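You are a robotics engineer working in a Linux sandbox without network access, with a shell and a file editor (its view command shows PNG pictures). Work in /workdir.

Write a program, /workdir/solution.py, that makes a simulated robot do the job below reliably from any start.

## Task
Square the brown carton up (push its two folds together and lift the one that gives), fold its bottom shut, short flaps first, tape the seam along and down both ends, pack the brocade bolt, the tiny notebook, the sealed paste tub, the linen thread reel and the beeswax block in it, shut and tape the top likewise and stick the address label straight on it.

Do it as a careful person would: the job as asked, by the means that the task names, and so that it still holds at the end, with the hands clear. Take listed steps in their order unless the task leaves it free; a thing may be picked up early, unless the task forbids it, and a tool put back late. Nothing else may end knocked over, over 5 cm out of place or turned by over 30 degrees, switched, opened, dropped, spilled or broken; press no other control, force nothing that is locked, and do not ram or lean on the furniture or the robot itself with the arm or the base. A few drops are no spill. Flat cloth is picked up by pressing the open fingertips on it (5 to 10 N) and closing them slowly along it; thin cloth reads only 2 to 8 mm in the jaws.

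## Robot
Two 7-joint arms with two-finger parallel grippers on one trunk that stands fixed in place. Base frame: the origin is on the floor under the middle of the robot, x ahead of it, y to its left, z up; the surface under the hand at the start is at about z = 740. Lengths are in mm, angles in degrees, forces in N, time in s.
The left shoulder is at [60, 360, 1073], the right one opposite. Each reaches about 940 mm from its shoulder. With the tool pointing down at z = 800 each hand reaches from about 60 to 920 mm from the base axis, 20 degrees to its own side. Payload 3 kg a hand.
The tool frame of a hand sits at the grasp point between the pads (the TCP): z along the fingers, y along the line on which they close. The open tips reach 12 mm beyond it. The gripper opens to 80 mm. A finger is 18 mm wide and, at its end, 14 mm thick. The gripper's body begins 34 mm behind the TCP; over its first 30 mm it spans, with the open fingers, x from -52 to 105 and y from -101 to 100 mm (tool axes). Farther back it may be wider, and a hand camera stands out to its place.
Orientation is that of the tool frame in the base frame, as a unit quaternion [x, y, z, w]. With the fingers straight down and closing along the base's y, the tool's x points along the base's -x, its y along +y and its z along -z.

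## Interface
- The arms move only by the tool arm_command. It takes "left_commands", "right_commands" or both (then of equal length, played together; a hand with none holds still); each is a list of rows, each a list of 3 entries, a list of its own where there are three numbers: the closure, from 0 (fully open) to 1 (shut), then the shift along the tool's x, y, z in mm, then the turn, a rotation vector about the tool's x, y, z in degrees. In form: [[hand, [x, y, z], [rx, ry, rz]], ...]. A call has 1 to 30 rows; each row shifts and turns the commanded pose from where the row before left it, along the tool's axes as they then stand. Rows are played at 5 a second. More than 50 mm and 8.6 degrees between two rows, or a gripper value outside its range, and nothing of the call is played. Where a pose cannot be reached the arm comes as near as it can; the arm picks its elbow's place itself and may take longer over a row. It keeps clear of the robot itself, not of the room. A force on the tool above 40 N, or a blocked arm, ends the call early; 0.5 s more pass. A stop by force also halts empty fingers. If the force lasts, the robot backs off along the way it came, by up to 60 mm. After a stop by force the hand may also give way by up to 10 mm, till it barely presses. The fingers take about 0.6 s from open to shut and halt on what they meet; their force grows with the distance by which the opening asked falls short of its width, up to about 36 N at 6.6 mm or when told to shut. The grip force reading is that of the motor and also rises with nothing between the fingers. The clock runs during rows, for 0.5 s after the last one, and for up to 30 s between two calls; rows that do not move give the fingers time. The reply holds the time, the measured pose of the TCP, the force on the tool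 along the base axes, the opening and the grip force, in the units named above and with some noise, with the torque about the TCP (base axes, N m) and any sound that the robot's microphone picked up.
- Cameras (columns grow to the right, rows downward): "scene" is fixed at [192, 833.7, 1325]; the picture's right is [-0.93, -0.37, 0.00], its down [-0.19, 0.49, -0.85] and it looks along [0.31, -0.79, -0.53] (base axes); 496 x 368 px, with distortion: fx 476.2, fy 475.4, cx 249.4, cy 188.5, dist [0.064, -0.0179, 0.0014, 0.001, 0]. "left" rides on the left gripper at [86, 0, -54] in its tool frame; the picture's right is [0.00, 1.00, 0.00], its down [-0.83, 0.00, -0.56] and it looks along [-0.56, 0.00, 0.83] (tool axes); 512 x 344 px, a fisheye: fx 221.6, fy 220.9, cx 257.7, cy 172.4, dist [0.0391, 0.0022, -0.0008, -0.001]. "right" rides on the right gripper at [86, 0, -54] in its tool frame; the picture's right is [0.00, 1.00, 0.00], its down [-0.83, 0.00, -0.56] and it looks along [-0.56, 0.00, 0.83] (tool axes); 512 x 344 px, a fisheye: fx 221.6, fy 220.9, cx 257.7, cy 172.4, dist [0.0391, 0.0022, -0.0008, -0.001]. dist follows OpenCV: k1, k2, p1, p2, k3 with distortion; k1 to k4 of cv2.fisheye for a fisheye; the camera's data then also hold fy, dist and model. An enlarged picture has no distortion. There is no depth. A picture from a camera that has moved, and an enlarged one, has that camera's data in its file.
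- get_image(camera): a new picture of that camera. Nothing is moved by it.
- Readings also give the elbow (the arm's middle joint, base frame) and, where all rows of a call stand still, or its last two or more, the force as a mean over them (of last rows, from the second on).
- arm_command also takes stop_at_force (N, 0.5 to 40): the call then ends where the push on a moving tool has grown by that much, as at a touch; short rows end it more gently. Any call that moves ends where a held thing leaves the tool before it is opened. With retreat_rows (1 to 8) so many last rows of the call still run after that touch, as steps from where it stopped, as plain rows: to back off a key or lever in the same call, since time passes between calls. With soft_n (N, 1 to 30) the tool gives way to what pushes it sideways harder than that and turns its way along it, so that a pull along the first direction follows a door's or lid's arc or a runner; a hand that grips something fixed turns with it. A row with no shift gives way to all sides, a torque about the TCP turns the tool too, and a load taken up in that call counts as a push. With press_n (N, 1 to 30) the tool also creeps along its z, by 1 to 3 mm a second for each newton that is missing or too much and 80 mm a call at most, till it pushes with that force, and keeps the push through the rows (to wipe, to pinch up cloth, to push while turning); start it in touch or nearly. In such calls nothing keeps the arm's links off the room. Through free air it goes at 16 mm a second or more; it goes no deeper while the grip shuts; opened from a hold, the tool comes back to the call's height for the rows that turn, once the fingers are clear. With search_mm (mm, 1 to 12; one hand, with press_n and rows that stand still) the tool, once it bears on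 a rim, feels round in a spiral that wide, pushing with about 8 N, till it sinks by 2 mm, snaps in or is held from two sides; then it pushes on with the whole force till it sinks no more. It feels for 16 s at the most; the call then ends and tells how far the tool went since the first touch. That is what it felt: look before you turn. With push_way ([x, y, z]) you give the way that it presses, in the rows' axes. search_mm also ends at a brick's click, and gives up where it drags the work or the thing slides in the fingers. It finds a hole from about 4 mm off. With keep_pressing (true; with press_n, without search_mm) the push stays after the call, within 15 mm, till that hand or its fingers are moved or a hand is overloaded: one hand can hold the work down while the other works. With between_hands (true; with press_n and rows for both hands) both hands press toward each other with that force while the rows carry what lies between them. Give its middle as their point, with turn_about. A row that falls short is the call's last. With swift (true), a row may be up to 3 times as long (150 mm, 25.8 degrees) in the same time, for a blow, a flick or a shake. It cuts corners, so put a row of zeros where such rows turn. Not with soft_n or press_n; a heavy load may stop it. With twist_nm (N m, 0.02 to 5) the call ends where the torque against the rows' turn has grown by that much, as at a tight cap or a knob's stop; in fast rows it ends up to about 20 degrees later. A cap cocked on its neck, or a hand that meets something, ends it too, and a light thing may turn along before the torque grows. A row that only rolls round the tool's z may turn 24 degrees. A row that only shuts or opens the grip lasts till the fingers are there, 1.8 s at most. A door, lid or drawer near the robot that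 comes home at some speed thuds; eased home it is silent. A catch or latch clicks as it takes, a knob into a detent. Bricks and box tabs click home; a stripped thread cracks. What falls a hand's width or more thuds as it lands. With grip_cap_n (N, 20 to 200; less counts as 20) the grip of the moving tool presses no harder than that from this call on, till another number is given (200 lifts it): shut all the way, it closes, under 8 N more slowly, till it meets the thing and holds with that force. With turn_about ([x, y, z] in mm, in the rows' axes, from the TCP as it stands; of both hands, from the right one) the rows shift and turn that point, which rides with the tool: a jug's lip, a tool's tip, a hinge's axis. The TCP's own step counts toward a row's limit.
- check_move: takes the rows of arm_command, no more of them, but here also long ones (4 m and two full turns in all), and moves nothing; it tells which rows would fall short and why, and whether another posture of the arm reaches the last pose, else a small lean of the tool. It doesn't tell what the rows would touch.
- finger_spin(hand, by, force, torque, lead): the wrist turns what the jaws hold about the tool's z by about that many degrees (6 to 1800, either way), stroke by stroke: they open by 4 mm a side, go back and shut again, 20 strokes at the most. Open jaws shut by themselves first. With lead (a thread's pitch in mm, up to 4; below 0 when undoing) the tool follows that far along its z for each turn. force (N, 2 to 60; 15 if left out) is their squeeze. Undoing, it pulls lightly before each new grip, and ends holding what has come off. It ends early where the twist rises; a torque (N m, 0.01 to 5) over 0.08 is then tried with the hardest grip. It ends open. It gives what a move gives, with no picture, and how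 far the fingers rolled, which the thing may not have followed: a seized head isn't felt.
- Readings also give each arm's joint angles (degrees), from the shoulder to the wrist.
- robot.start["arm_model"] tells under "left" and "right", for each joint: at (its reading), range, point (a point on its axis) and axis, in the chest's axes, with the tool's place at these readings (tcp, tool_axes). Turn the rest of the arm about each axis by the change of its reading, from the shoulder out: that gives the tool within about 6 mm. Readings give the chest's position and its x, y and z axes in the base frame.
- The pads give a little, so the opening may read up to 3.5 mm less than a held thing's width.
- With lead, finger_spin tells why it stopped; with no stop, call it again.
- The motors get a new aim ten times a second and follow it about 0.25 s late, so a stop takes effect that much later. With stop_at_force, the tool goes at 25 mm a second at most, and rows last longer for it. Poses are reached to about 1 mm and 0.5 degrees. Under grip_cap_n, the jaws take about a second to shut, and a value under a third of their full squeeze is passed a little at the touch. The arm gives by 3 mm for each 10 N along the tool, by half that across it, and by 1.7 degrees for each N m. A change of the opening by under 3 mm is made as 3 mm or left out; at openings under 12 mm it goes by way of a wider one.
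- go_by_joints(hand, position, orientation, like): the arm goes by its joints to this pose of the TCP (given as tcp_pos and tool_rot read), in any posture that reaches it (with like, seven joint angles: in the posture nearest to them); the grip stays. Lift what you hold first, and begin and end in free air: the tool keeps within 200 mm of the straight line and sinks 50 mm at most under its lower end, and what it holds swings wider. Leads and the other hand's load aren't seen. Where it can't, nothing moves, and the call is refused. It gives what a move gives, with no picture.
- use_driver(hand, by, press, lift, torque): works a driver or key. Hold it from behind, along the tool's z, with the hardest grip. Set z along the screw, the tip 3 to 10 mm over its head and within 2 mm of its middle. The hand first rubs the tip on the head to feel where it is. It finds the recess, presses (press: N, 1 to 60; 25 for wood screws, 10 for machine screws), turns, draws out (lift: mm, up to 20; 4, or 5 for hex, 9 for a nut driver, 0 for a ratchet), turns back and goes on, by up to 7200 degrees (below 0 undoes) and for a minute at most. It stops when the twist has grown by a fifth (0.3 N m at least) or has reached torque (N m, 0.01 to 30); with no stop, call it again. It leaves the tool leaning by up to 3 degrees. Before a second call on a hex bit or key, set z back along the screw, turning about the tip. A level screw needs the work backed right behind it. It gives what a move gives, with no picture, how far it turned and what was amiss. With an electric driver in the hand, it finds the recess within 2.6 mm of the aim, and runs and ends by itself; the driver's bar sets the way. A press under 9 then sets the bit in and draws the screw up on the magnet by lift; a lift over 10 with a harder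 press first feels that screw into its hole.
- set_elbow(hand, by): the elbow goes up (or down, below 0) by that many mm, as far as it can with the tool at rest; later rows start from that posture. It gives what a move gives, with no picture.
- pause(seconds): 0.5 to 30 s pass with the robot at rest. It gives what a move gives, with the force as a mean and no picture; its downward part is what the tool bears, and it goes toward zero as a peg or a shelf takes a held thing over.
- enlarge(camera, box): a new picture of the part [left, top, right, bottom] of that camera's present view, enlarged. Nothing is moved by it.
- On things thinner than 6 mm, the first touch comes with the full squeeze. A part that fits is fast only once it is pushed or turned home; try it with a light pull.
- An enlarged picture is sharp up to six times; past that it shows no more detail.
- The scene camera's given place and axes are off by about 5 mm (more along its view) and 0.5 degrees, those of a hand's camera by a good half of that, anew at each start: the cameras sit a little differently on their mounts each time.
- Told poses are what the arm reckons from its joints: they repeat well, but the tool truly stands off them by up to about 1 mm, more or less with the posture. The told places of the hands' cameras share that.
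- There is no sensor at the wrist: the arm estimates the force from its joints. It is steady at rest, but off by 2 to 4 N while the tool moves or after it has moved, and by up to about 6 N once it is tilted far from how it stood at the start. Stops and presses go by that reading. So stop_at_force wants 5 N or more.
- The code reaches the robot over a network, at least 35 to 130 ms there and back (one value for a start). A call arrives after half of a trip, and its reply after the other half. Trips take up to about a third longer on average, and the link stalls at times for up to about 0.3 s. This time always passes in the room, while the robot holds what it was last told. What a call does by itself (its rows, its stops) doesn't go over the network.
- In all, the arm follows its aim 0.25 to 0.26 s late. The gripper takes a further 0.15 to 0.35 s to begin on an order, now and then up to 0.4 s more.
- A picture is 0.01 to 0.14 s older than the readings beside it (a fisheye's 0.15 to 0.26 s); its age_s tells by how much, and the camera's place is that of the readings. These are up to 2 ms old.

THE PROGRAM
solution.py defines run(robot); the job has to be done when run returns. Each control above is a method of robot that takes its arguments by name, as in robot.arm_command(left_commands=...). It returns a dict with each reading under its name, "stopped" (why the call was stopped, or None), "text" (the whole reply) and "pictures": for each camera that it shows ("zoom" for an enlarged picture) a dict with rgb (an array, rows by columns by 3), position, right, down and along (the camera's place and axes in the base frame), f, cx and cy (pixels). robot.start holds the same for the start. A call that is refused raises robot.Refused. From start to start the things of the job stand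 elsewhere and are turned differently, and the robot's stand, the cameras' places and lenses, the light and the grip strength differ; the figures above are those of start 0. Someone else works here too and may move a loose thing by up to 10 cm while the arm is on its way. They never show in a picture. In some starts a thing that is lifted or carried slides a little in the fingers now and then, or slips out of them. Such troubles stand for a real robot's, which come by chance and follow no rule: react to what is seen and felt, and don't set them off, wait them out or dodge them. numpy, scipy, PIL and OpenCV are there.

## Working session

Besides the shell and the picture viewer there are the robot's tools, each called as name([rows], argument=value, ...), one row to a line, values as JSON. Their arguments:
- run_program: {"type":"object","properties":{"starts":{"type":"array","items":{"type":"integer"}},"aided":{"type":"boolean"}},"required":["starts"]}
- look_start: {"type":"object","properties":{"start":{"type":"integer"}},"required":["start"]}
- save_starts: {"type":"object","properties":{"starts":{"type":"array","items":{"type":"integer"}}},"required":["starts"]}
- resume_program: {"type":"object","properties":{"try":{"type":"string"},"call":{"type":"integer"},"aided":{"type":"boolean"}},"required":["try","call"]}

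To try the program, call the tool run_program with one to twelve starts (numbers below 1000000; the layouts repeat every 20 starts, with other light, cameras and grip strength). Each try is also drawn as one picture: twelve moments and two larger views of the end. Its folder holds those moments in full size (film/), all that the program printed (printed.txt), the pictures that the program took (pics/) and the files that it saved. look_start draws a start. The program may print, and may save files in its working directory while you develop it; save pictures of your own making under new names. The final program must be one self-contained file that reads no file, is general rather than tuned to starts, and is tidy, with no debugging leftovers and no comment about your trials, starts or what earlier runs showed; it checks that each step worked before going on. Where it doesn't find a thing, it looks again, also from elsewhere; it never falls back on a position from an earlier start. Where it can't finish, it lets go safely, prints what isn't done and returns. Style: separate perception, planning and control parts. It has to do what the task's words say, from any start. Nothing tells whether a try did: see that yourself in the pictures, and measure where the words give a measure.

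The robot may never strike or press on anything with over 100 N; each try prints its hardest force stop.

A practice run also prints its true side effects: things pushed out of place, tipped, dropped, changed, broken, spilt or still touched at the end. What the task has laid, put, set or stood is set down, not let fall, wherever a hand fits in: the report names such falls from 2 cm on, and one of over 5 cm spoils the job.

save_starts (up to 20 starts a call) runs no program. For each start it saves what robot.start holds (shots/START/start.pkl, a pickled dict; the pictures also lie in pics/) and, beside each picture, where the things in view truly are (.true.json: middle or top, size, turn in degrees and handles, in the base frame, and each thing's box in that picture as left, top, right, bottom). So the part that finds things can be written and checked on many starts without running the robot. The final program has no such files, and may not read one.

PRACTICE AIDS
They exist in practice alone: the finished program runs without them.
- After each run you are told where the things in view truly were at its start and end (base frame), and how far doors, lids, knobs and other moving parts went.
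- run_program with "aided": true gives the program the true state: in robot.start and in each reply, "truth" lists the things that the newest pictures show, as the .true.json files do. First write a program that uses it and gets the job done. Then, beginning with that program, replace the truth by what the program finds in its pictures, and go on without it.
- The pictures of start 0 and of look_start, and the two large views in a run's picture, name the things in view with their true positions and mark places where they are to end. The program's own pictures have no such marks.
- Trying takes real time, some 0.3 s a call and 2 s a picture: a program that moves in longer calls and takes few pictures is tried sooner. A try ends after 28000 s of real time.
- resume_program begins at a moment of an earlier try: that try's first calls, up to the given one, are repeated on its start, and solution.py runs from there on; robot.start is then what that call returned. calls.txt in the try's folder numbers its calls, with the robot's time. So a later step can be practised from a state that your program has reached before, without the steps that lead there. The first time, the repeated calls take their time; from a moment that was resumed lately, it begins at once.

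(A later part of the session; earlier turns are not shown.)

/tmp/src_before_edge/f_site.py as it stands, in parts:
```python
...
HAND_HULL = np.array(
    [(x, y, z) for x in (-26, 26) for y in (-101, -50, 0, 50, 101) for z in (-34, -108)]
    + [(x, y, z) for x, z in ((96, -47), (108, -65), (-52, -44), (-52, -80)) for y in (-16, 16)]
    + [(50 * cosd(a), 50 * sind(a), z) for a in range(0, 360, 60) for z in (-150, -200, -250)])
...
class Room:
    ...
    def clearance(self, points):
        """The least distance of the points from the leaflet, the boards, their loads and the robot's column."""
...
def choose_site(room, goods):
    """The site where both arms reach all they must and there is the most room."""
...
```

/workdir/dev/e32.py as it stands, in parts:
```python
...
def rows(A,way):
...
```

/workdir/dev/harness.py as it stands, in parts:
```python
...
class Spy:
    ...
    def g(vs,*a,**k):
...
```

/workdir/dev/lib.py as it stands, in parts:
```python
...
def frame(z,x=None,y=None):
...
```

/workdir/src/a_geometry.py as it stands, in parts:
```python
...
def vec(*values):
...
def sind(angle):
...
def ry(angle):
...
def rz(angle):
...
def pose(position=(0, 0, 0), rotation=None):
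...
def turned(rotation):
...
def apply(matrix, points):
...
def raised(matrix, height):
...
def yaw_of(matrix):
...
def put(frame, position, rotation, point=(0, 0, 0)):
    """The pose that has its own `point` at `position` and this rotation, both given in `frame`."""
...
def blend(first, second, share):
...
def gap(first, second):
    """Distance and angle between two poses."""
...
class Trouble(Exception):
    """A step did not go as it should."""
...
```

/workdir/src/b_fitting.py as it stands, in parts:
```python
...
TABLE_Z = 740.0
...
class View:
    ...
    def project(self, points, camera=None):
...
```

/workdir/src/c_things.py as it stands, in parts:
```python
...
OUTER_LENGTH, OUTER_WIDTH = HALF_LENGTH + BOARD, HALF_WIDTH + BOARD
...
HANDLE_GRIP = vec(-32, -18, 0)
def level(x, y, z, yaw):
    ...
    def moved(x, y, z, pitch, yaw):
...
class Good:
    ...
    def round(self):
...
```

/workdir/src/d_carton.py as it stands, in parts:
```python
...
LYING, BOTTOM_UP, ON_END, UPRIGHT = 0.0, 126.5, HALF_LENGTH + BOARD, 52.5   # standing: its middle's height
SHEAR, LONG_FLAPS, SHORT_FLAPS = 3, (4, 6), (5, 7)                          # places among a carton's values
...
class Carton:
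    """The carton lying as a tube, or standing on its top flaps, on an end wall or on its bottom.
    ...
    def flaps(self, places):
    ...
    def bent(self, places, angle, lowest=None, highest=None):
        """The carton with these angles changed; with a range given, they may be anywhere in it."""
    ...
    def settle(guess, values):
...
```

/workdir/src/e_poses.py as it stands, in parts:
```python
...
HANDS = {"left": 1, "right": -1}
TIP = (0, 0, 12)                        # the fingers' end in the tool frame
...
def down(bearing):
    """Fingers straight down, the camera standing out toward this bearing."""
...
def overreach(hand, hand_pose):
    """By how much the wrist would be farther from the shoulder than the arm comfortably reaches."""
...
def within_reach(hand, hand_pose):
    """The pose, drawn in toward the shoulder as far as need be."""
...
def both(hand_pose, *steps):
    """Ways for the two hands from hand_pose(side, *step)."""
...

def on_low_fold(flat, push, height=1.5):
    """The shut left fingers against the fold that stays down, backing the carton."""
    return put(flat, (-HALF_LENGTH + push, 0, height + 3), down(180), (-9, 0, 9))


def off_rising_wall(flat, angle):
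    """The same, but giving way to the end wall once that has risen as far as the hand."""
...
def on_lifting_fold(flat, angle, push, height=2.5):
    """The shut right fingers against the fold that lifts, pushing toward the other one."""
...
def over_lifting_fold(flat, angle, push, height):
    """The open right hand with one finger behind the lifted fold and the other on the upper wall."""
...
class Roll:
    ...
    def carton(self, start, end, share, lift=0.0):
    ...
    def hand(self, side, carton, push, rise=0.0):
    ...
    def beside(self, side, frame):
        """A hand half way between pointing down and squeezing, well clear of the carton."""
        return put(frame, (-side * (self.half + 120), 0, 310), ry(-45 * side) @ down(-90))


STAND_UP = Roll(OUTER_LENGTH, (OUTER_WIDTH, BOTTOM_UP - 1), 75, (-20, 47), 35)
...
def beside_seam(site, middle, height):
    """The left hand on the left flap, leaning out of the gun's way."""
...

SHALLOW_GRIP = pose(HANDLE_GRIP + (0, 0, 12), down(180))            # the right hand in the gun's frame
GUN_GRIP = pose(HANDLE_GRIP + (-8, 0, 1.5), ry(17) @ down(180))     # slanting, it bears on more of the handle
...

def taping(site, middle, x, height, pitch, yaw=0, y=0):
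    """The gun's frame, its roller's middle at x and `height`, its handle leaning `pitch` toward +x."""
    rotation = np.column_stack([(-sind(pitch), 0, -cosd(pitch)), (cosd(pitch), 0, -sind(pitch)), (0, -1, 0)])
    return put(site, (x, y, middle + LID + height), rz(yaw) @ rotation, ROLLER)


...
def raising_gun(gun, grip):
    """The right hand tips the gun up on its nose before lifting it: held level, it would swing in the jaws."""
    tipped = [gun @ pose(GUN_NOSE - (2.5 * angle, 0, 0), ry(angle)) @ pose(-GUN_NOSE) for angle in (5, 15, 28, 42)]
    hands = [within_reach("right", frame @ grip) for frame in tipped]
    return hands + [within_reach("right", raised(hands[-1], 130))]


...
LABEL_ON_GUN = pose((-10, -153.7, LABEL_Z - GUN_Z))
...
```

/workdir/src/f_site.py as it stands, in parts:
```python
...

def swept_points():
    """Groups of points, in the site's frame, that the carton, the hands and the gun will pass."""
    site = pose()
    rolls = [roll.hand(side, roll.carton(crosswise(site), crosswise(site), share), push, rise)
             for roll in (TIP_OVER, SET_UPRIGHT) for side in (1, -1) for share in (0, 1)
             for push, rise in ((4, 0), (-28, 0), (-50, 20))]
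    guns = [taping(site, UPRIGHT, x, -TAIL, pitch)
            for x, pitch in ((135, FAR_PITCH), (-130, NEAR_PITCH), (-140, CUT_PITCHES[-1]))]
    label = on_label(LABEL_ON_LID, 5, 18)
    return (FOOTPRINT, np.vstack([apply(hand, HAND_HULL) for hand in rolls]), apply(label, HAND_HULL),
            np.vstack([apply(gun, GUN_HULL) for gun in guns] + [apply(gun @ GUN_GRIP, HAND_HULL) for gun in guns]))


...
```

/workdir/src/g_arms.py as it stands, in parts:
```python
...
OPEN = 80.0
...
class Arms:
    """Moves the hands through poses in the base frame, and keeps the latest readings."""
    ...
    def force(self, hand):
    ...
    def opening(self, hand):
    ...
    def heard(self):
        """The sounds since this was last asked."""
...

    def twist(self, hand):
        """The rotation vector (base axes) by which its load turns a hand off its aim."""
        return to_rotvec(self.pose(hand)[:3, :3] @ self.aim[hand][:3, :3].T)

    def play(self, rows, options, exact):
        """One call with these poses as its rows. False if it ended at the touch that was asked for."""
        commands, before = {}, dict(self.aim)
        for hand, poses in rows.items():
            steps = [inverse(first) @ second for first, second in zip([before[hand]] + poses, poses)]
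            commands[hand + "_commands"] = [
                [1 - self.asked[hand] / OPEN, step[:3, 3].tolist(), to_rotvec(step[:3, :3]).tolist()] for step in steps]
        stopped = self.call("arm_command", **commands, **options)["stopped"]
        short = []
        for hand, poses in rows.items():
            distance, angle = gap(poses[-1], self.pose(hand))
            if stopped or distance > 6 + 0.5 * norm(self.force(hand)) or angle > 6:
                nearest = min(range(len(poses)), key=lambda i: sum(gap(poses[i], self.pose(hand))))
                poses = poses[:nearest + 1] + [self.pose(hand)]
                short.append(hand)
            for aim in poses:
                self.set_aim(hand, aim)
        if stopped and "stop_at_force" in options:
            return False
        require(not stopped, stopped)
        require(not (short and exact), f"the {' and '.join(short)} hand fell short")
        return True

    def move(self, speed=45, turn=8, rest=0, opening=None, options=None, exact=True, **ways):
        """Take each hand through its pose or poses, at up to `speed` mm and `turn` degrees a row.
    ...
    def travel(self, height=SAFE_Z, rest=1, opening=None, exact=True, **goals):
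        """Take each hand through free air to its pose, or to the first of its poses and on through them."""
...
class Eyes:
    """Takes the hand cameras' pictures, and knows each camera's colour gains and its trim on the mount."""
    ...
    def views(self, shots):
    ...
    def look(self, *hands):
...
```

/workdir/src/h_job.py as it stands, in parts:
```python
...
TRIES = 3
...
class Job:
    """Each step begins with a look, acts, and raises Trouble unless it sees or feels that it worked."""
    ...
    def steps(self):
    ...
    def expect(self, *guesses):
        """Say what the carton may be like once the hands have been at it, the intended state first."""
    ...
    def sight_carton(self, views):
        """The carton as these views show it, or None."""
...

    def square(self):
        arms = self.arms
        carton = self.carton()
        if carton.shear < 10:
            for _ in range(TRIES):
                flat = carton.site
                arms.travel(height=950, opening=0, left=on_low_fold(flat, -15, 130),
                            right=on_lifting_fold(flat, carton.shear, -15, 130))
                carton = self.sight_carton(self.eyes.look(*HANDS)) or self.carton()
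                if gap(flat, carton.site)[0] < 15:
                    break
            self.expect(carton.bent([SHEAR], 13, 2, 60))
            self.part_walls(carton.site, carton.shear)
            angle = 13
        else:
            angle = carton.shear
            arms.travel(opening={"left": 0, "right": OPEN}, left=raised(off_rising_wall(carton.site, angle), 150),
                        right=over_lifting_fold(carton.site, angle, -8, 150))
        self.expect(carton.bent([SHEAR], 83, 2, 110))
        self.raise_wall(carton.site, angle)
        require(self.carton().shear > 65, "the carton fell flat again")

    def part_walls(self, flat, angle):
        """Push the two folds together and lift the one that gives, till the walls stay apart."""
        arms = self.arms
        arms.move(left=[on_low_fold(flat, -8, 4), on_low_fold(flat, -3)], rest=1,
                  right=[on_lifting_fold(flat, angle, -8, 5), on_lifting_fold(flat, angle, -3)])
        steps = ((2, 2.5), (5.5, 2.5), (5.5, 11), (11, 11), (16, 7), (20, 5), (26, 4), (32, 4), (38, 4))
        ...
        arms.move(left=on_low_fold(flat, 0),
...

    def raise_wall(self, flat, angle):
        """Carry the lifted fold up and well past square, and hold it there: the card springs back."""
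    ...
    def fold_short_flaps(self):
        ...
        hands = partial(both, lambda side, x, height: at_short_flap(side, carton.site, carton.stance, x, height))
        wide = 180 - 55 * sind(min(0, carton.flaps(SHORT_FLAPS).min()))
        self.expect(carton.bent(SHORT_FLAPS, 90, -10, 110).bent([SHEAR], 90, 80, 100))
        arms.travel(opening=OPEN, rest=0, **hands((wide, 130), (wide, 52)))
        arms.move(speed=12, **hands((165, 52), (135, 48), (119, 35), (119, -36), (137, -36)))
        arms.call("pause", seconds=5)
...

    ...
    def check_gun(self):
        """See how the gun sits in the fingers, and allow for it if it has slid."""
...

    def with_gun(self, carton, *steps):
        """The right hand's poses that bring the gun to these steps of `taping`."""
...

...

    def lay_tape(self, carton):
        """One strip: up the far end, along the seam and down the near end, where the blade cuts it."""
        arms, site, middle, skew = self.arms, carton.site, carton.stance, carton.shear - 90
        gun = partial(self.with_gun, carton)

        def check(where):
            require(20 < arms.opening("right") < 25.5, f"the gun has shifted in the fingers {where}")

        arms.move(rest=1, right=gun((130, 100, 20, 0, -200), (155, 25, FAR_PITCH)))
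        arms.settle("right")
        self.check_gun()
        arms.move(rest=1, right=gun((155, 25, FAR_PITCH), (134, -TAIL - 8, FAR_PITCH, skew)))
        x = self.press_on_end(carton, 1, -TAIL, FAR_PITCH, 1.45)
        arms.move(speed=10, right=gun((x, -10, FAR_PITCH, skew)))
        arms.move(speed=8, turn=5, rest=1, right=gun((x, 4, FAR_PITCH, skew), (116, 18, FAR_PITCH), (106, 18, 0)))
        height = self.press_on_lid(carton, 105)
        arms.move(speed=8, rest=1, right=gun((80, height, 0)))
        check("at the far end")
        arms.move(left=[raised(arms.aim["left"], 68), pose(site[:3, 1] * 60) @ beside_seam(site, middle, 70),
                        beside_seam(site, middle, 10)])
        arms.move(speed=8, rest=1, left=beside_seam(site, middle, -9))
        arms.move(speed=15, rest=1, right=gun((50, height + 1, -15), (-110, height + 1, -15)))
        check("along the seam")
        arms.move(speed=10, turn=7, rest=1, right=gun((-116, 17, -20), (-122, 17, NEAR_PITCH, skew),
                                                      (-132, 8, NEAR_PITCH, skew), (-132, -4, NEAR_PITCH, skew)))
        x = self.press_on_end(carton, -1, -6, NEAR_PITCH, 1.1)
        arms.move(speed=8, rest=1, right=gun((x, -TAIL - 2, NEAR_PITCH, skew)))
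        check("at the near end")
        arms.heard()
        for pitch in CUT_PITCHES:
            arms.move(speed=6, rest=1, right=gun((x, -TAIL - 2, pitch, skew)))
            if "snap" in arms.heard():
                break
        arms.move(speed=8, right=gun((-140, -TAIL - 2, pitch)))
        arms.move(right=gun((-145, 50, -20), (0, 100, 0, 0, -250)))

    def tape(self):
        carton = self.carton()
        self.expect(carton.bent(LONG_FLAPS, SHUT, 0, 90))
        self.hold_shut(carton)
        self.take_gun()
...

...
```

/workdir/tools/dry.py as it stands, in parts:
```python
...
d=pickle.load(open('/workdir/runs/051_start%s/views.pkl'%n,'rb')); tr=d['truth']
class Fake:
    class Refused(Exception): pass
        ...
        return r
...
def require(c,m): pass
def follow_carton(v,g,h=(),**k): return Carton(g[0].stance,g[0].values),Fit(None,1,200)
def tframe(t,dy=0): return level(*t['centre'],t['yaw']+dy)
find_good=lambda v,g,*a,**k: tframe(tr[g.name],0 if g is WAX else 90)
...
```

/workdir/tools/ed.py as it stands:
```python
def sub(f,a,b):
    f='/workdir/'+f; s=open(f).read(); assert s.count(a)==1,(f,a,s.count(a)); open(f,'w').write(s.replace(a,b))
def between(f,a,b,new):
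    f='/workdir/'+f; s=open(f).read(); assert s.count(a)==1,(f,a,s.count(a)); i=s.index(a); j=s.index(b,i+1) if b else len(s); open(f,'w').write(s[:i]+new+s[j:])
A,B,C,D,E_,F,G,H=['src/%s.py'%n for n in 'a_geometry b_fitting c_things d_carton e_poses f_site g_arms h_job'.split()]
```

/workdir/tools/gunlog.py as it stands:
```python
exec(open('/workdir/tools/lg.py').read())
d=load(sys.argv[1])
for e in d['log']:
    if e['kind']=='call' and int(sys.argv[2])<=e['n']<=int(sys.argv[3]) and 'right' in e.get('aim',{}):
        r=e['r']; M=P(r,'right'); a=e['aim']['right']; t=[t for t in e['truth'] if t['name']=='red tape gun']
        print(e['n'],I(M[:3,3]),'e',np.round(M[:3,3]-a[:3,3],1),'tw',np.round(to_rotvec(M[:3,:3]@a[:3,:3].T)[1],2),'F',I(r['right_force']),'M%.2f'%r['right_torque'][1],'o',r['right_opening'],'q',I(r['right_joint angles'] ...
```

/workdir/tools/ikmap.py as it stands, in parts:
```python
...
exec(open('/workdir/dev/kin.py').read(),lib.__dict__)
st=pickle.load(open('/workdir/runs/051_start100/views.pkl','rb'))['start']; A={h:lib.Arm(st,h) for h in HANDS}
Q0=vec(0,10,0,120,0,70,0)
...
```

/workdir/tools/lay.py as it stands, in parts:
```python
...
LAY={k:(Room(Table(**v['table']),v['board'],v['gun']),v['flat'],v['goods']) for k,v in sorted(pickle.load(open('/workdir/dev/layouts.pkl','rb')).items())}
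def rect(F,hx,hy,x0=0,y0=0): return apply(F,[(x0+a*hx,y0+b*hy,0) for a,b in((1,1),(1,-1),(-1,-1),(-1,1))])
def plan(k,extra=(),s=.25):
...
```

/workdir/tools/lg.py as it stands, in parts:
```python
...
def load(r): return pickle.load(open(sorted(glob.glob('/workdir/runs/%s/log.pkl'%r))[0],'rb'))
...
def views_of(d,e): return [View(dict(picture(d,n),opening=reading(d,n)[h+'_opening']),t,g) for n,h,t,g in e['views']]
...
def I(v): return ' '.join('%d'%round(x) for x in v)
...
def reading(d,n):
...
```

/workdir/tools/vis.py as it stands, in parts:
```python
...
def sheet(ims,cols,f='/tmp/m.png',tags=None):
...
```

```bash
cd /workdir; cat > /tmp/a.py <<'E'
exec(open('/workdir/tools/lg.py').read())
ims=[]
for r in ('056_start1','056_start7'):
    d=load(r); e=[e for e in d['log'] if e['kind']=='thing' and 'gun' in e['name'] and len(e['views'])==1][0]
    v=views_of(d,e)[0]; G=e['got']
    for z in (24,-29):
        x,y=np.meshgrid(np.arange(-60,175,.45),np.arange(75,-85,-.45)); p=apply(G,np.stack([x,y,0*x+z],-1))
        ims.append(np.clip(cv2.remap(v.rgb,np.float32(v.project(p)),None,cv2.INTER_CUBIC)*1.4,0,255).astype(np.uint8))
sheet(ims,2)
E
python3 /tmp/a.py; python3 tools/gunlog.py 057_start14 97 140 | cut -c1-80,100-150 | awk 'NR%4==2||NR%4==3'
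```

```text
98 763 -24 1010 e [1.1 0.1 0.3] tw -1.07 F -1 0 -2 M-0.99 o 22.9 q 2 46 15 84 93
99 763 -25 1040 e [ 0.9 -0.3  0.8] tw -0.91 F 0 0 -2 M-0.92 o 22.9 q 1 43 15 84 ip']
102 760 -24 1010 e [0.9 0.3 0.7] tw -1.07 F 0 0 -1 M-1.04 o 23.5 q 1 45 16 84 92
103 760 -24 1040 e [0.5 0.3 0.9] tw -0.77 F -2 -2 -2 M-0.90 o 23.5 q 2 42 14 85 ip']
106 766 3 1011 e [0.8 0.4 1. ] tw -1.28 F 2 -1 -2 M-1.00 o 22.9 q 5 51 14 74 88 
107 766 3 1040 e [0.1 0.5 0.3] tw -1.17 F -1 -1 -1 M-1.04 o 22.9 q 4 48 14 75 88']
110 763 2 1010 e [0.7 0.1 0.2] tw -1.21 F 0 0 -2 M-1.08 o 23.2 q 4 51 15 75 87 7
111 763 2 1041 e [0.4 0.1 1.2] tw -1.06 F 0 0 -2 M-0.99 o 23.5 q 4 48 15 76 87 7
114 792 -12 990 e [ 0.6 -0.3  0.2] tw -1.32 F -1 1 -1 M-0.98 o 22.9 q 3 55 15 70
115 792 -12 1020 e [ 0.7 -0.2  0.6] tw -0.99 F 0 0 -2 M-0.84 o 23.2 q 4 52 13 70
118 789 -11 990 e [0.3 1.  0.5] tw -1.21 F 0 -1 -3 M-1.03 o 23.5 q 4 55 14 70 88
119 790 -11 1019 e [ 0.5  1.  -0.3] tw -0.92 F 0 0 -2 M-0.94 o 23.5 q 4 52 14 71
122 788 -12 990 e [ 1.5 -0.5  0.8] tw -1.21 F 1 -2 -3 M-1.04 o 23.8 q 3 55 15 71
123 787 -12 1020 e [ 0.9 -0.1 -0.1] tw -0.92 F -1 0 -1 M-0.97 o 24.1 q 3 52 15 7
126 784 -11 989 e [ 1.3  0.5 -0.6] tw -1.17 F 0 0 -2 M-1.08 o 24.4 q 4 54 13 72 
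127 783 -12 1019 e [ 0.2  0.1 -0.6] tw -1.1 F 0 -2 -3 M-1.02 o 24.6 q 4 51 14 73
130 745 -10 1021 e [0.2 1.  0.2] tw -1.27 F -1 0 -1 M-0.90 o 23.2 q 2 44 16 85 9
131 744 -10 1050 e [-0.2  0.6 -0.7] tw -1.09 F -1 -2 0 M-0.77 o 23.2 q 2 41 16 8
134 742 -11 1020 e [ 0.8 -0.2 -0.7] tw -1.27 F 0 2 -2 M-0.96 o 23.5 q 1 44 17 86
135 742 -11 1051 e [ 0.7 -0.1 -0.2] tw -1.09 F -1 0 -3 M-0.86 o 23.5 q 1 41 17 8
```

View /tmp/m.png

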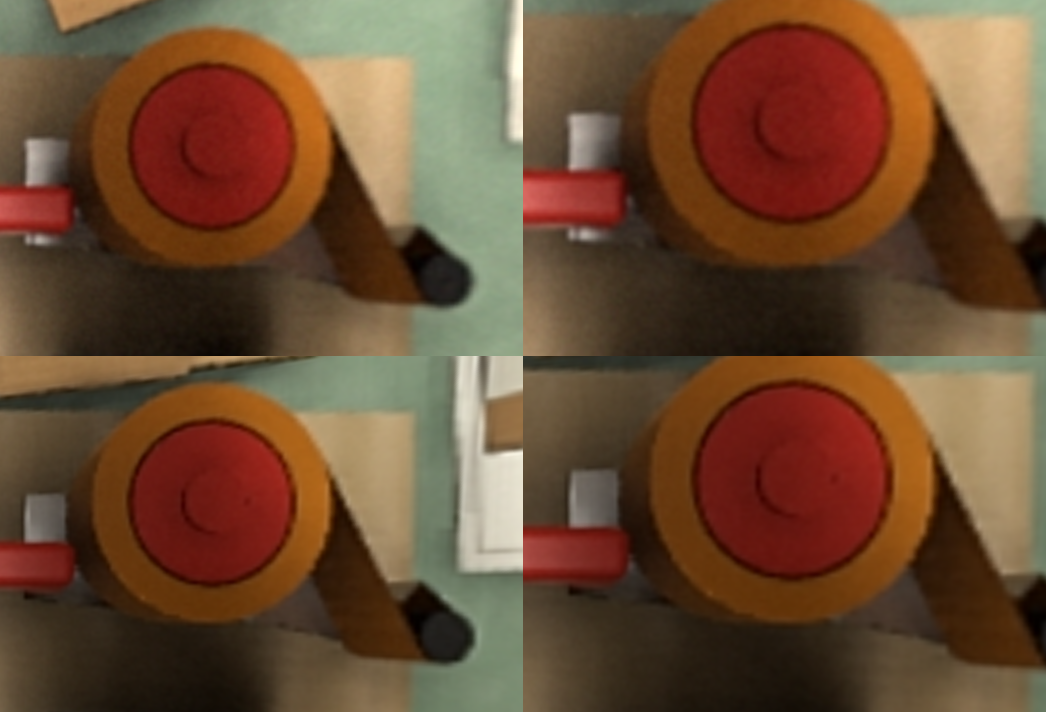

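```bash
cd /workdir
cat > /tmp/e.py <<'E'
exec(open('/workdir/tools/ed.py').read())
between(E_,'SHALLOW_GRIP = pose(','def taping','''GUN_GRIP = pose(HANDLE_GRIP, down(180))         # the right hand in the gun's frame
SHALLOW_GRIP = raised(GUN_GRIP, 12)
ROLLER, GUN_NOSE = vec(141, -50.5, 0), vec(148, -50, -29)
AT_WALL = OUTER_LENGTH + 10                     # the roller's middle, pressing lightly on an end wall
FAR_PITCH, NEAR_PITCH, CUT_PITCHES = 25, -62, (-50, -45, -41, -37)
TAIL = 56                                       # how far the tape is to reach down each end


''')
sub(E_,'for angle in (5, 15, 28, 42)]','for angle in (5, 15, 28, 40)]')
between(H,'    def with_gun','    def tape(self)','''    def lay_tape(self, carton):
        """One strip: up the far end, along the seam and down the near end, where the blade cuts it.

        On the end walls the gun gives way in the jaws, the more the weaker they grip. So the hand is
        wrung against it, farther and farther, which keeps the roller pressed on.
        """
        arms, site, middle = self.arms, carton.site, carton.stance
        wring = np.interp(arms.reading["right_grasp_force"], (23, 33), (14, 5))

        def gun(*steps):
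            return [taping(site, middle, *step) @ self.gun_grip for step in steps]

        def on_end(end, pitch, *steps):
            return [taping(site, middle, end * AT_WALL, height, pitch, carton.shear - 90) @ self.gun_grip
                    @ turned(rz(end * angle)) for height, angle in steps]

        def check(where):
            require(20 < arms.opening("right") < 29, f"the gun has shifted in the fingers {where}")

        arms.move(rest=1, right=gun((130, 100, 20, 0, -200), (155, 25, FAR_PITCH)))
        arms.settle("right")
        self.check_gun()
        arms.move(rest=1, right=gun((155, 25, FAR_PITCH), (134, -TAIL - 12, FAR_PITCH)))
        arms.settle("right")
        arms.move(speed=8, turn=2, right=on_end(1, FAR_PITCH, (-TAIL - 6, 2), (-TAIL, 4), (-6, wring)))
        arms.move(speed=8, turn=5, rest=1, right=on_end(1, FAR_PITCH, (3, 2)) + gun((116, 20, FAR_PITCH), (106, 20, 0)))
        free = arms.force("right")[2]
        for height in (9, 6, 3, 0):
            arms.move(speed=7, rest=1, right=gun((105, height, 0)))
            if arms.force("right")[2] > free + 7:
                break
        arms.move(speed=8, rest=1, right=gun((80, height, 0)))
        check("at the far end")
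        arms.move(left=[raised(arms.aim["left"], 68), pose(site[:3, 1] * 60) @ beside_seam(site, middle, 70),
                        beside_seam(site, middle, 10)])
        arms.move(speed=8, rest=1, left=beside_seam(site, middle, -9))
        arms.move(speed=15, rest=1, right=gun((50, height + 1, -12), (-110, height + 1, -12)))
        check("along the seam")
        arms.move(speed=10, turn=7, rest=1, right=gun((-116, height + 10, -20), (-122, height + 10, NEAR_PITCH),
                                                      (-130, 8, NEAR_PITCH), (-130, -2, NEAR_PITCH)))
        arms.move(speed=8, turn=2, right=on_end(-1, NEAR_PITCH, (-4, 5), (-TAIL - 2, wring + 2)))
        check("at the near end")
        arms.heard()
        for pitch in CUT_PITCHES:
            arms.move(speed=6, rest=1, right=on_end(-1, pitch, (-TAIL - 2, 3)))
            if "snap" in arms.heard():
                break
        arms.move(speed=8, right=gun((-140, -TAIL - 2, pitch)))
        arms.move(right=gun((-145, 50, -20), (0, 100, 0, 0, -250)))

''')
between(G,'    def twist','    def play','')
E
python3 /tmp/e.py; python3 tools/dry.py | tail -2; ./build.py resume=056_start14:5 only=6
```

```text
stick the label on           t=615 calls 286 pics 62 {'left': 55, 'right': -125}
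[464.   23.4] 1.5999999999999996
resume 056_start14 call 63
```

resume_program(try="056_start14", call=63, aided=true)

```text
start 14: the program ran to its end; ended at 275 s after 49 calls; force stops 0; side effects: none; picture: runs/061_start14/film.png
truly, at the start (base frame, mm): brown carton middle [612.0, 36.0, 742.0], turned -122.0 degrees; brocade bolt middle [586.0, 439.0, 758.0], turned -9.0 degrees; brown carton inside top [575.0, 60.0, 818.0], turned -122.0 degrees; tiny notebook middle [688.0, 465.0, 755.0], turned -15.0 degrees; sealed paste tub middle [667.0, 362.0, 765.0], turned -11.0 degrees; linen thread reel middle [651.0, 258.0, 765.0], turned -11.0 degrees; beeswax block middle [563.0, 301.0, 756.0], turned -3.0 degrees; address label middle [632.0, -477.0, 821.0], turned -87.0 degrees; brown carton back top flap middle [607.0, -138.0, 751.0], turned to 0.0 degrees (shut 90.0, open 0.0); brown carton left bottom flap middle [559.0, 111.0, 748.0], turned to 0.0 degrees (shut 90.0, open 0.0); red tape gun middle [634.0, -323.0, 775.0], turned 3.0 degrees; goods board middle [617.0, 367.0, 743.0], turned -11.0 degrees; brown carton front bottom flap middle [537.0, 83.0, 742.0], turned to 0.0 degrees (shut 90.0, open 0.0); brown carton back wall middle [532.0, -91.0, 751.0], turned to 178.0 degrees (shut 90.0, open 0.0); brown carton front top flap middle [687.0, -12.0, 742.0], turned to 0.0 degrees (shut 90.0, open 0.0); brown carton left wall middle [631.0, 65.0, 748.0], turned to 2.0 degrees (shut 90.0, open 0.0)
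truly, at the end (base frame, mm): brown carton middle [540.0, -79.0, 866.0], turned -1.0 degrees; brocade bolt middle [589.0, 449.0, 758.0], turned -9.0 degrees; brown carton inside top [541.0, -2.0, 911.0], turned -1.0 degrees; tiny notebook middle [691.0, 474.0, 755.0], turned -15.0 degrees; sealed paste tub middle [671.0, 371.0, 765.0], turned -11.0 degrees; linen thread reel middle [655.0, 268.0, 765.0], turned -11.0 degrees; beeswax block middle [567.0, 311.0, 756.0], turned -3.0 degrees; address label middle [632.0, -477.0, 821.0], turned -87.0 degrees; brown carton right bottom flap middle [618.0, -2.0, 912.0], turned to 91.7 degrees (shut 90.0, open 0.0); brown carton left bottom flap middle [471.0, -2.0, 912.0], turned to 91.3 degrees (shut 90.0, open 0.0); brown carton back bottom flap middle [549.0, 37.0, 917.0], turned to 90.3 degrees (shut 90.0, open 0.0); brown carton front bottom flap middle [540.0, -40.0, 917.0], turned to 90.3 degrees (shut 90.0, open 0.0); brown carton right wall middle [657.0, -5.0, 866.0], turned to 87.4 degrees (shut 90.0, open 0.0); brown carton left wall middle [433.0, 1.0, 866.0], turned to 87.4 degrees (shut 90.0, open 0.0); brown carton back wall middle [550.0, 75.0, 866.0], turned to 92.6 degrees (shut 90.0, open 0.0); brown carton right top flap middle [656.0, -5.0, 782.0], turned to 0.0 degrees (shut 90.0, open 0.0)
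truly, parts that move: brown carton back top flap turns from 90 (shut) to 0 (open) degrees: 0 at the start, 0 to 1.7 on the way, 1.7 at the end; brown carton left bottom flap turns from 90 (shut) to 0 (open) degrees: 0 at the start, 0 to 91.3 on the way, 91.3 at the end; brown carton front bottom flap turns from 90 (shut) to 0 (open) degrees: 0 at the start, 0 to 90.4 on the way, 90.3 at the end; brown carton back wall turns from 90 (shut) to 0 (open) degrees: 178 at the start, 92.6 to 178 on the way, 92.6 at the end; brown carton front top flap turns from 90 (shut) to 0 (open) degrees: 0 at the start, 0 to 1.4 on the way, 1.3 at the end; brown carton left wall turns from 90 (shut) to 0 (open) degrees: 2 at the start, 2 to 87.4 on the way, 87.4 at the end; brown carton back bottom flap turns from 90 (shut) to 0 (open) degrees: 51.5 at the start, 51.5 to 90.4 on the way, 90.3 at the end; brown carton right bottom flap turns from 90 (shut) to 0 (open) degrees: 91.7 at the start, 91.7 to 91.7 on the way, 91.7 at the end
all steps done
clock 274 real 222
```

```bash
cd /workdir; python3 tools/gunlog.py 061_start14 78 100 | cut -c1-150; python3 tools/tape.py '061*'; python3 /tmp/a.py >/dev/null 2>&1; python3 tools/tape.py '061*'; python3 - <<'E'
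exec(open('/workdir/tools/lg.py').read()); exec(open('/workdir/tools/lay.py').read())
for k,(room,flat,goods) in LAY.items():
    s=choose_site(room,goods); print(k,I(s[:2,3]),end=' | ')
E
```

```text
78 602 -315 775 e [ 0.3 -0.3 -0.4] tw -0.23 F -1 2 1 M-0.09 o 22.0 q 5 30 0 127 0 22 2 []
79 562 -316 1014 e [-0.2  0.5 -0.3] tw 0.12 F -2 -2 -4 M0.03 o 22.0 q 4 22 1 96 0 102 1 []
80 801 -11 1086 e [-0.6  0.7 -1.1] tw -0.11 F -6 -1 -3 M-0.25 o 22.0 q 7 49 9 67 90 74 88 []
82 781 -12 994 e [ 0.6 -0.3 -0.1] tw -0.11 F -4 0 -3 M-0.31 o 22.0 q 6 53 10 73 92 74 78 []
83 771 -17 1056 e [ 1.6 -2.1  0.5] tw -1.65 F 1 -1 -2 M-1.25 o 26.7 q 5 43 12 81 93 71 92 ['heard: rip']
84 683 -9 1111 e [ 0.1  0.  -0.3] tw 0.11 F -2 0 -2 M-0.27 o 22.0 q 5 26 12 101 96 73 52 ['heard: rip']
85 682 -9 1109 e [ 0.4 -0.   8.1] tw -0.0 F -1 1 12 M-0.12 o 22.0 q 5 26 12 101 96 73 52 []
86 657 -8 1109 e [0.5 0.4 8.1] tw -0.06 F -2 -1 13 M0.03 o 22.0 q 5 22 13 107 98 73 50 ['heard: rip']
89 431 -2 1112 e [0.6 0.3 7.1] tw -0.92 F -1 -1 14 M-0.59 o 22.0 q 8 -12 18 148 112 75 28 ['heard: rip, rip, rip']
90 276 1 1027 e [-0.5 -0.4  0.5] tw 0.25 F -5 1 -2 M-0.13 o 22.0 q 15 -22 28 171 132 77 -33 []
91 281 8 970 e [-3.5  1.  -0. ] tw 1.22 F -11 -1 -1 M0.58 o 27.8 q 11 -6 30 168 134 80 -62 ['heard: rip, rip']
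92 310 5 997 e [-0.4 -0.5  0.7] tw 0.05 F -5 1 -1 M0.00 o 24.9 q 11 -10 27 166 130 78 -32 []
93 323 4 1007 e [ 0.6 -0.3  0.8] tw -0.2 F -4 0 -3 M-0.02 o 24.4 q 11 -11 26 164 128 77 -25 []
94 331 4 1013 e [-1.4 -0.3  0.3] tw 0.24 F -7 -1 0 M0.05 o 24.1 q 10 -11 25 163 127 77 -20 []
95 339 4 1020 e [-3.9  1.   1.3] tw 0.59 F -15 -1 6 M0.38 o 24.1 q 10 -11 24 162 126 77 -14 []
96 325 0 1019 e [-0.7 -0.1  0.7] tw 0.09 F -4 -1 -2 M-0.03 o 22.9 q 11 -12 24 164 124 78 -11 []
97 570 -256 1191 e [-0.6 -0.1 -0.1] tw -0.06 F -5 0 -2 M-0.19 o 22.0 q -8 0 -5 125 83 100 55 ['heard: snap']
99 562 -316 903 e [-0.7  0.2 -1. ] tw 0.14 F -2 0 -4 M0.01 o 22.0 q 4 29 1 102 1 89 1 []
100 592 -315 792 e [-0.3  0.2 -0.2] tw 0.28 F -4 0 -2 M-0.05 o 22.0 q 4 28 1 126 0 32 2 []
0 464 23 | 1 532 31 | 2 497 92 | 3 440 133 | 4 504 -8 | 5 532 87 | 6 481 56 | 7 524 4 | 8 508 45 | 9 602 48 | 10 440 61 | 11 532 103 | 12 440 45 | 13 440 77 | 14 532 -9 | 15 497 36 | 16 516 72 | 17 505 -9 | 18 480 81 | 19 456 95 | 
```

View /tmp/m.png

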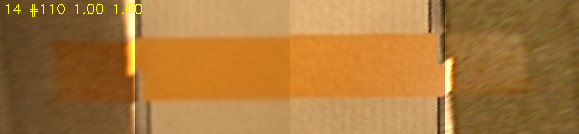

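```bash
cd /workdir; cat > /tmp/e.py <<'E'
exec(open('/workdir/tools/ed.py').read())
sub(H,'(-TAIL - 2, 3)))','(-TAIL - 2, wring)))')
sub(H,'arms.opening("right") < 29','arms.opening("right") < 32')
E
python3 /tmp/e.py; python3 /tmp/t10.py > /dev/null
```

```text
(no output)
```

View /tmp/m.png

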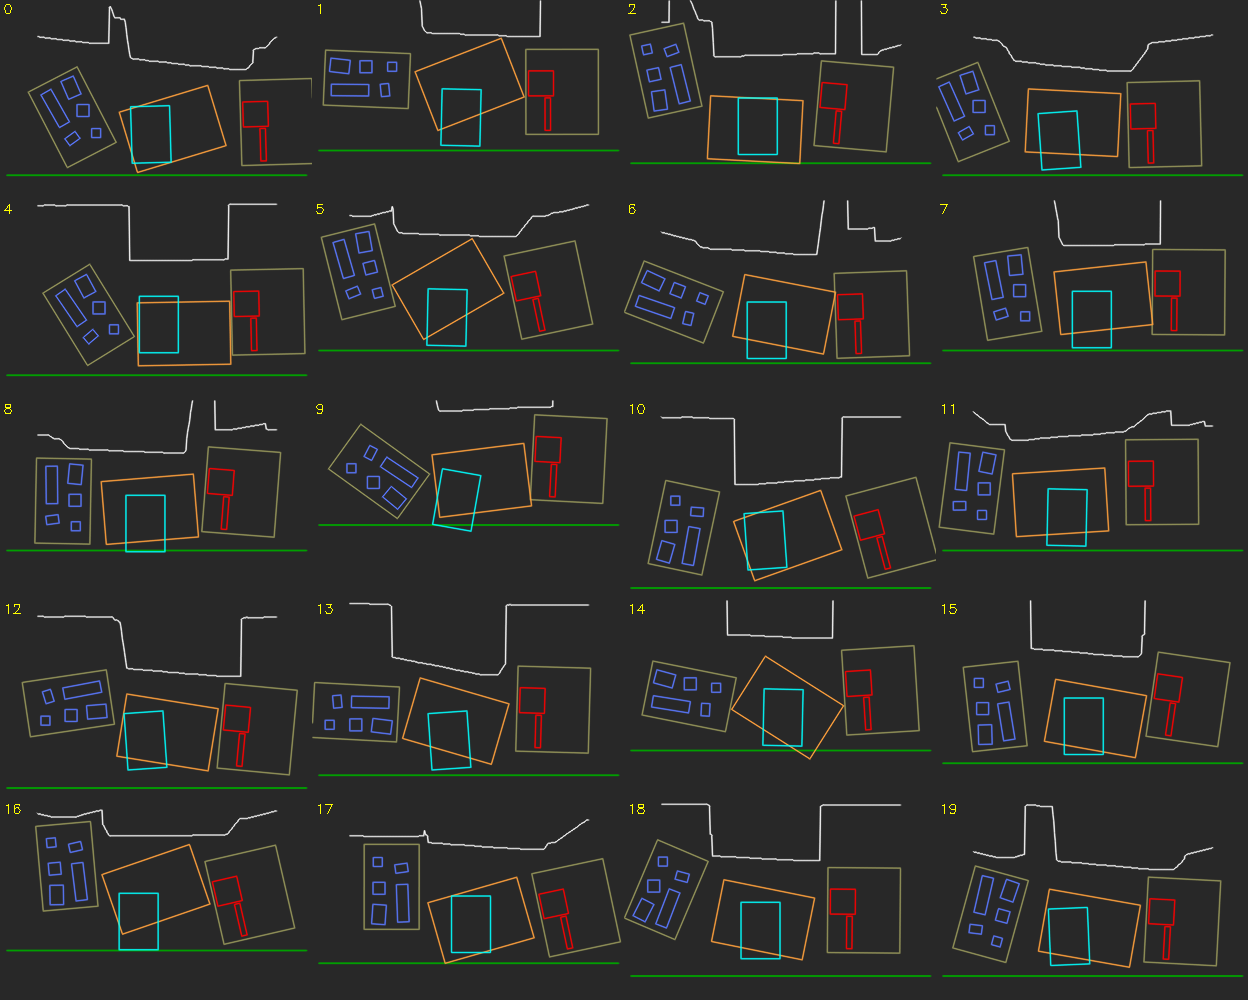

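```bash
cd /workdir; cat > /tmp/e.py <<'E'
exec(open('/workdir/tools/ed.py').read())
sub(E_,'''def on_low_fold''','''def on_flat_carton(side, flat, height):
    """The shut fingers on top of the flat carton, to slide it."""
    x, top = (-30, 9.5) if side > 0 else (160, 12.5)
    return put(flat, (x, 0, top + height), down(90 + 90 * side), TIP)


def on_low_fold''')
sub(F,'''def swept_points''','''FLAT_OUTLINE = np.array([(75 + 185 * a, 126 * b, 0) for a in np.linspace(-1, 1, 15) for b in np.linspace(-1, 1, 11)
                         if abs(a) == 1 or abs(b) == 1])


def squaring_points():
    """Groups of points, in the flat carton's frame, that the fingers and hands pass to square it and take it up."""
    flat = pose()
    fingers = np.array([(x, y, 2) for x in (-140, -120, 270, 290) for y in (-14, 0, 14)])
    left = [off_rising_wall(flat, angle) for angle in (0, 60, 100)]
    right = [on_lifting_fold(flat, 2, -8), *(over_lifting_fold(flat, angle, -8, 0) for angle in (13, 40))]
    for side, hands in ((1, left), (-1, right)):
        hands += [STAND_UP.hand(side, STAND_UP.carton(flat, flat, 0), push) for push in (0, -28)]
    return fingers, *(np.vstack([apply(hand, HAND_HULL) for hand in hands]) for hands in (left, right))


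def choose_flat(room, flat):
    """Where to slide the flat carton for the hands to have room at its folds; None if it has that where it lies."""
    groups = squaring_points()

    def cramp(place):
        gaps = [room.clearance(apply(place, points)) for points in groups]
        gaps.append(apply(place, groups[0])[:, 0].min() - room.table.front - 55)
        return sum((max(0, 12 - gap) / 2) ** 2 for gap in gaps)

    def rubbing(place):
        gaps = [room.clearance(apply(blend(flat, place, share), FLAT_OUTLINE)) for share in (0.3, 0.6, 1)]
        return sum((max(0, least - gap) / 2) ** 2 for gap, least in zip(gaps, (0, 2, 5)))

    if cramp(flat) < 16:
        return None
    shifts = range(-105, 106, 15)
    trials = [(math.hypot(x, y) / 15 + abs(turn) / 4 + abs(yaw_of(flat) + turn + 90) / 10,
               pose((x, y, 0)) @ flat @ pose((75, 0, 0), rz(turn)) @ pose((-75, 0, 0)))
              for x in shifts for y in shifts for turn in range(-24, 25, 8)]
    best, least = None, cramp(flat) - 8
    for effort, place in sorted(trials, key=lambda trial: trial[0]):
        cost = effort + cramp(place) if effort < least else least
        if cost < least and cost + rubbing(place) < least:
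            best, least = place, cost + rubbing(place)
    return best


def swept_points''')
between(H,'    def square(self)','    def part_walls','''    def hover(self, hands):
        """Bring the shut hands to hands(site) over the flat carton, looking till it stays put. Gives its frame."""
        for _ in range(TRIES):
            flat = self.carton().site
            self.arms.travel(height=950, opening=0, **hands(flat))
            carton = self.sight_carton(self.eyes.look(*HANDS)) or self.carton()
            if gap(flat, carton.site)[0] < 15:
                return carton.site
        raise Trouble("the carton does not stay put")

    def slide_clear(self):
        """Slide the flat carton, if need be, to where the hands have room beside its folds."""
        if choose_flat(self.room, self.carton().site) is None:
            return
        start = self.hover(lambda flat: both(on_flat_carton, (flat, 130)))
        end = choose_flat(self.room, start)
        if end is not None:
            self.expect(self.seen.moved(end), self.seen)
            self.arms.move(**both(on_flat_carton, (start, 8)))
            self.arms.move(speed=8, rest=1, **both(on_flat_carton, (start, -3.5)))
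            self.arms.move(speed=12, turn=3, rest=1, **both(on_flat_carton, (end, -3.5)))
            self.arms.move(rest=1, **both(on_flat_carton, (end, 130)))
            self.sight_carton(self.eyes.look(*HANDS))

    def square(self):
        arms = self.arms
        if self.carton().shear < 10:
            for _ in range(TRIES):
                self.slide_clear()
                flat = self.hover(lambda at: {"left": on_low_fold(at, -15, 130),
                                              "right": on_lifting_fold(at, 2, -15, 130)})
                if choose_flat(self.room, flat) is None:
                    break
            carton, angle = self.seen, 13
            self.expect(carton.bent([SHEAR], angle, 2, 60))
            self.part_walls(flat, carton.shear)
        else:
            carton, flat, angle = self.seen, self.seen.site, self.seen.shear
            arms.travel(opening={"left": 0, "right": OPEN}, left=raised(off_rising_wall(flat, angle), 150),
                        right=over_lifting_fold(flat, angle, -8, 150))
        self.expect(carton.bent([SHEAR], 83, 2, 110))
        self.raise_wall(flat, angle)
        require(self.carton().shear > 65, "the carton fell flat again")

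''')
E
python3 /tmp/e.py; cat > /tmp/t12.py <<'E'
exec(open('/workdir/tools/lg.py').read()); exec(open('/workdir/tools/lay.py').read())
ims=[]; gs=squaring_points()
for k,(room,flat,goods) in LAY.items():
    F=level(*flat[:2],TABLE_Z,flat[2]); t=time.time(); G=choose_flat(room,F); dt=time.time()-t
    c=lambda F:I([room.clearance(apply(F,g)) for g in gs]+[room.clearance(apply(F,FLAT_OUTLINE))])
    print(k,c(F),'->',None if G is None else (I(G[:2,3]-F[:2,3]),round(yaw_of(G)-yaw_of(F)),c(G),choose_flat(room,G) is None),'%.1fs'%dt)
    ims.append(plan(k,[] if G is None else [(rect(G,185,126,75),(0,255,255))]))
sheet(ims,4,tags=list(LAY))
E
python3 /tmp/t12.py
```

```text
0 17 17 5 43 -> None 0.0s
1 20 13 -11 7 -> ('-48 5', 16, '53 12 10 5', True) 0.3s
2 24 14 28 29 -> None 0.0s
3 5 14 -9 26 -> ('-45 15', 0, '21 16 13 43', True) 0.0s
4 -4 5 -11 7 -> ('-75 30', 0, '9 4 20 -6', True) 0.7s
5 30 4 13 9 -> ('24 5', -8, '10 11 11 9', True) 0.1s
6 -4 16 -11 -3 -> ('-55 31', 8, '22 16 12 32', True) 0.1s
7 -4 10 -11 -2 -> ('-60 30', 0, '10 16 18 27', True) 0.1s
8 0 5 14 16 -> ('-30 15', 0, '8 11 21 26', True) 0.3s
9 -4 8 0 0 -> ('-50 31', -8, '9 5 21 0', True) 0.9s
10 50 34 8 42 -> None 0.0s
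11 35 16 32 44 -> None 0.0s
12 -4 15 -11 18 -> ('-45 30', 0, '21 8 24 8', True) 0.2s
13 19 5 24 23 -> None 0.0s
14 19 4 47 6 -> ('-74 11', 24, '18 16 26 25', True) 0.2s
15 -4 18 19 21 -> ('20 16', 8, '14 11 22 35', True) 0.0s
16 1 12 -11 19 -> ('25 18', -8, '8 11 10 26', True) 0.3s
17 22 17 -9 35 -> ('6 3', -16, '28 16 11 34', True) 0.1s
18 44 21 26 53 -> None 0.0s
19 10 21 -5 26 -> ('-15 15', 0, '24 17 13 40', True) 0.0s
```

```bash
cd /workdir; cat > /tmp/e.py <<'E'
exec(open('/workdir/tools/ed.py').read())
sub(F,'126 * b, 0) for a in','126 * b, -20) for a in')
sub(F,'[(x, y, 2) for x in (-140','[(x, y, -20) for x in (-140')
sub(H,'''        wide = 180 - 55 * sind(min(0, carton.flaps(SHORT_FLAPS).min()))
''','''        wide = 142 - 60 * sind(min(0, carton.flaps(SHORT_FLAPS).min()))
''')
sub(H,'''        arms.travel(opening=OPEN, rest=0, **hands((wide, 130), (wide, 52)))
        arms.move(speed=12, **hands((165, 52), (135, 48),''','''        arms.travel(opening=0, rest=0, **hands((wide, 105), (wide, 52)))
        arms.move(opening=OPEN, rest=4, **hands((142, 52)))
        arms.move(speed=12, **hands((135, 48),''')
E
python3 /tmp/e.py; python3 /tmp/t12.py; cat > tools/dry20.py <<'E'
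"""kinematic dry run over the 20 layouts: worst overreach and hull clearance per step"""
exec(open('/workdir/tools/lg.py').read()); exec(open('/workdir/tools/lay.py').read())
_s=open('/workdir/tools/dry.py').read(); d=pickle.load(open('/workdir/runs/051_start100/views.pkl','rb'))
exec(_s[_s.index('class Fake'):_s.index('def tframe')])
Eyes.look=lambda s,*h:[]; tape_cover=lambda *a:(1,1); find_label=lambda v,near,*a,**k: near; follow_handle=lambda v,g: g
_play=Arms.play; W=[]
def play(s,rows,*a):
    for h,ps in rows.items():
        for p in ps: W.append((overreach(h,p),room.clearance(apply(p,HAND_HULL)),h,sys._getframe(2).f_code.co_name,p))
    return _play(s,rows,*a)
Arms.play=play
for k in ([int(a) for a in sys.argv[1:]] or LAY):
    room,flat,goods=LAY[k]; job=Job(Fake()); job.room=room; job.gun=room.gun; job.label=room.gun@LABEL_ON_GUN; job.goods=dict(goods); job.site=choose_site(room,goods)
    job.seen=Carton(LYING,vec(*flat[:4],0,0,0,0)); job.guesses=[job.seen]
    find_gun=lambda *a,**k: room.gun; find_good=lambda v,g,*a,**k: goods[g.name]
    o='%d: '%k
    for i,(name,step) in list(enumerate(job.steps()))[1:]:
        W.clear(); step()
        w=max(W,key=lambda w:w[0]); c=min(W,key=lambda w:w[1])
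        if w[0]>8: o+='[%d reach %.0f %s %s] '%(i,w[0],w[2][0],I(w[4][:3,3]))
        if c[1]<0 and 'pack' not in name and 'label' not in name and 'tape' not in name: o+='[%d hull %.0f %s %s] '%(i,c[1],c[2][0],I(c[4][:3,3]))
    print(o)
E
python3 tools/dry20.py
```

```text
0 17 17 5 43 -> None 0.0s
1 20 13 -11 1 -> ('-48 5', 16, '53 12 10 5', True) 0.3s
2 24 14 28 29 -> None 0.0s
3 5 14 -9 26 -> ('-45 15', 0, '21 16 13 43', True) 0.0s
4 -23 5 -11 7 -> ('-90 30', 0, '9 4 20 -5', True) 0.7s
5 30 4 13 3 -> ('-24 -21', 8, '36 18 12 9', True) 0.1s
6 -7 16 -11 -3 -> ('-55 31', 8, '22 16 12 32', True) 0.1s
7 -19 10 -11 -2 -> ('-60 30', 0, '10 16 18 27', True) 0.1s
8 0 5 14 16 -> ('-30 15', 0, '8 11 21 26', True) 0.2s
9 -16 8 0 0 -> ('-50 31', -8, '9 5 21 0', True) 0.7s
10 50 34 8 34 -> None 0.0s
11 35 16 32 44 -> None 0.0s
12 -4 15 -11 18 -> ('-45 30', 0, '21 8 24 8', True) 0.2s
13 19 5 24 23 -> None 0.0s
14 19 4 47 6 -> ('-74 11', 24, '18 16 26 25', True) 0.2s
15 -5 18 19 21 -> ('20 16', 8, '14 11 22 35', True) 0.0s
16 1 12 -11 19 -> ('25 18', -8, '8 11 10 26', True) 0.3s
17 22 17 -9 35 -> ('6 3', -16, '28 16 11 34', True) 0.1s
18 44 21 26 53 -> None 0.0s
19 10 21 -5 26 -> ('-15 15', 0, '24 17 13 40', True) 0.0s
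0: 
1: [2 reach 9 r 737 -125 1045] 
2: [2 hull -1 r 539 -50 882] 
3: 
4: [7 hull -1 l 548 99 817] 
5: [2 reach 17 r 737 -69 1050] 
6: 
7: 
8: 
9: [5 reach 40 r 705 -275 1060] [7 hull -3 l 664 146 817] [15 reach 36 r 705 -275 1038] 
10: 
11: 
12: [7 hull -1 l 476 155 817] 
13: 
14: 
15: 
16: 
17: 
18: 
19: 
```

```bash
cd /workdir; cat > /tmp/e.py <<'E'
exec(open('/workdir/tools/ed.py').read())
sub(E_,'''        return put(frame, (-side * (self.half + 120), 0, 310), ry(-45 * side) @ down(-90))''','''        hand = put(frame, (-side * (self.half + 120), 0, 310), ry(-45 * side) @ down(-90))
        return within_reach("left" if side > 0 else "right", hand)''')
sub(H,'''        arms.move(rest=1, right=gun((130, 100, 20, 0, -200), (155, 25, FAR_PITCH)))
''','''        beside, behind = gun((130, 100, 20, 0, -200), (155, 25, FAR_PITCH))
        arms.move(rest=1, right=[within_reach("right", blend(arms.aim["right"], beside, 0.45)), beside, behind])
''')
E
python3 /tmp/e.py; python3 tools/dry20.py 1 5 9; ./build.py
```

```text
1: 
5: 
9: [5 reach 20 r 680 -289 1045] [7 hull -3 l 664 146 817] [15 reach 19 r 682 -289 1030] 
```

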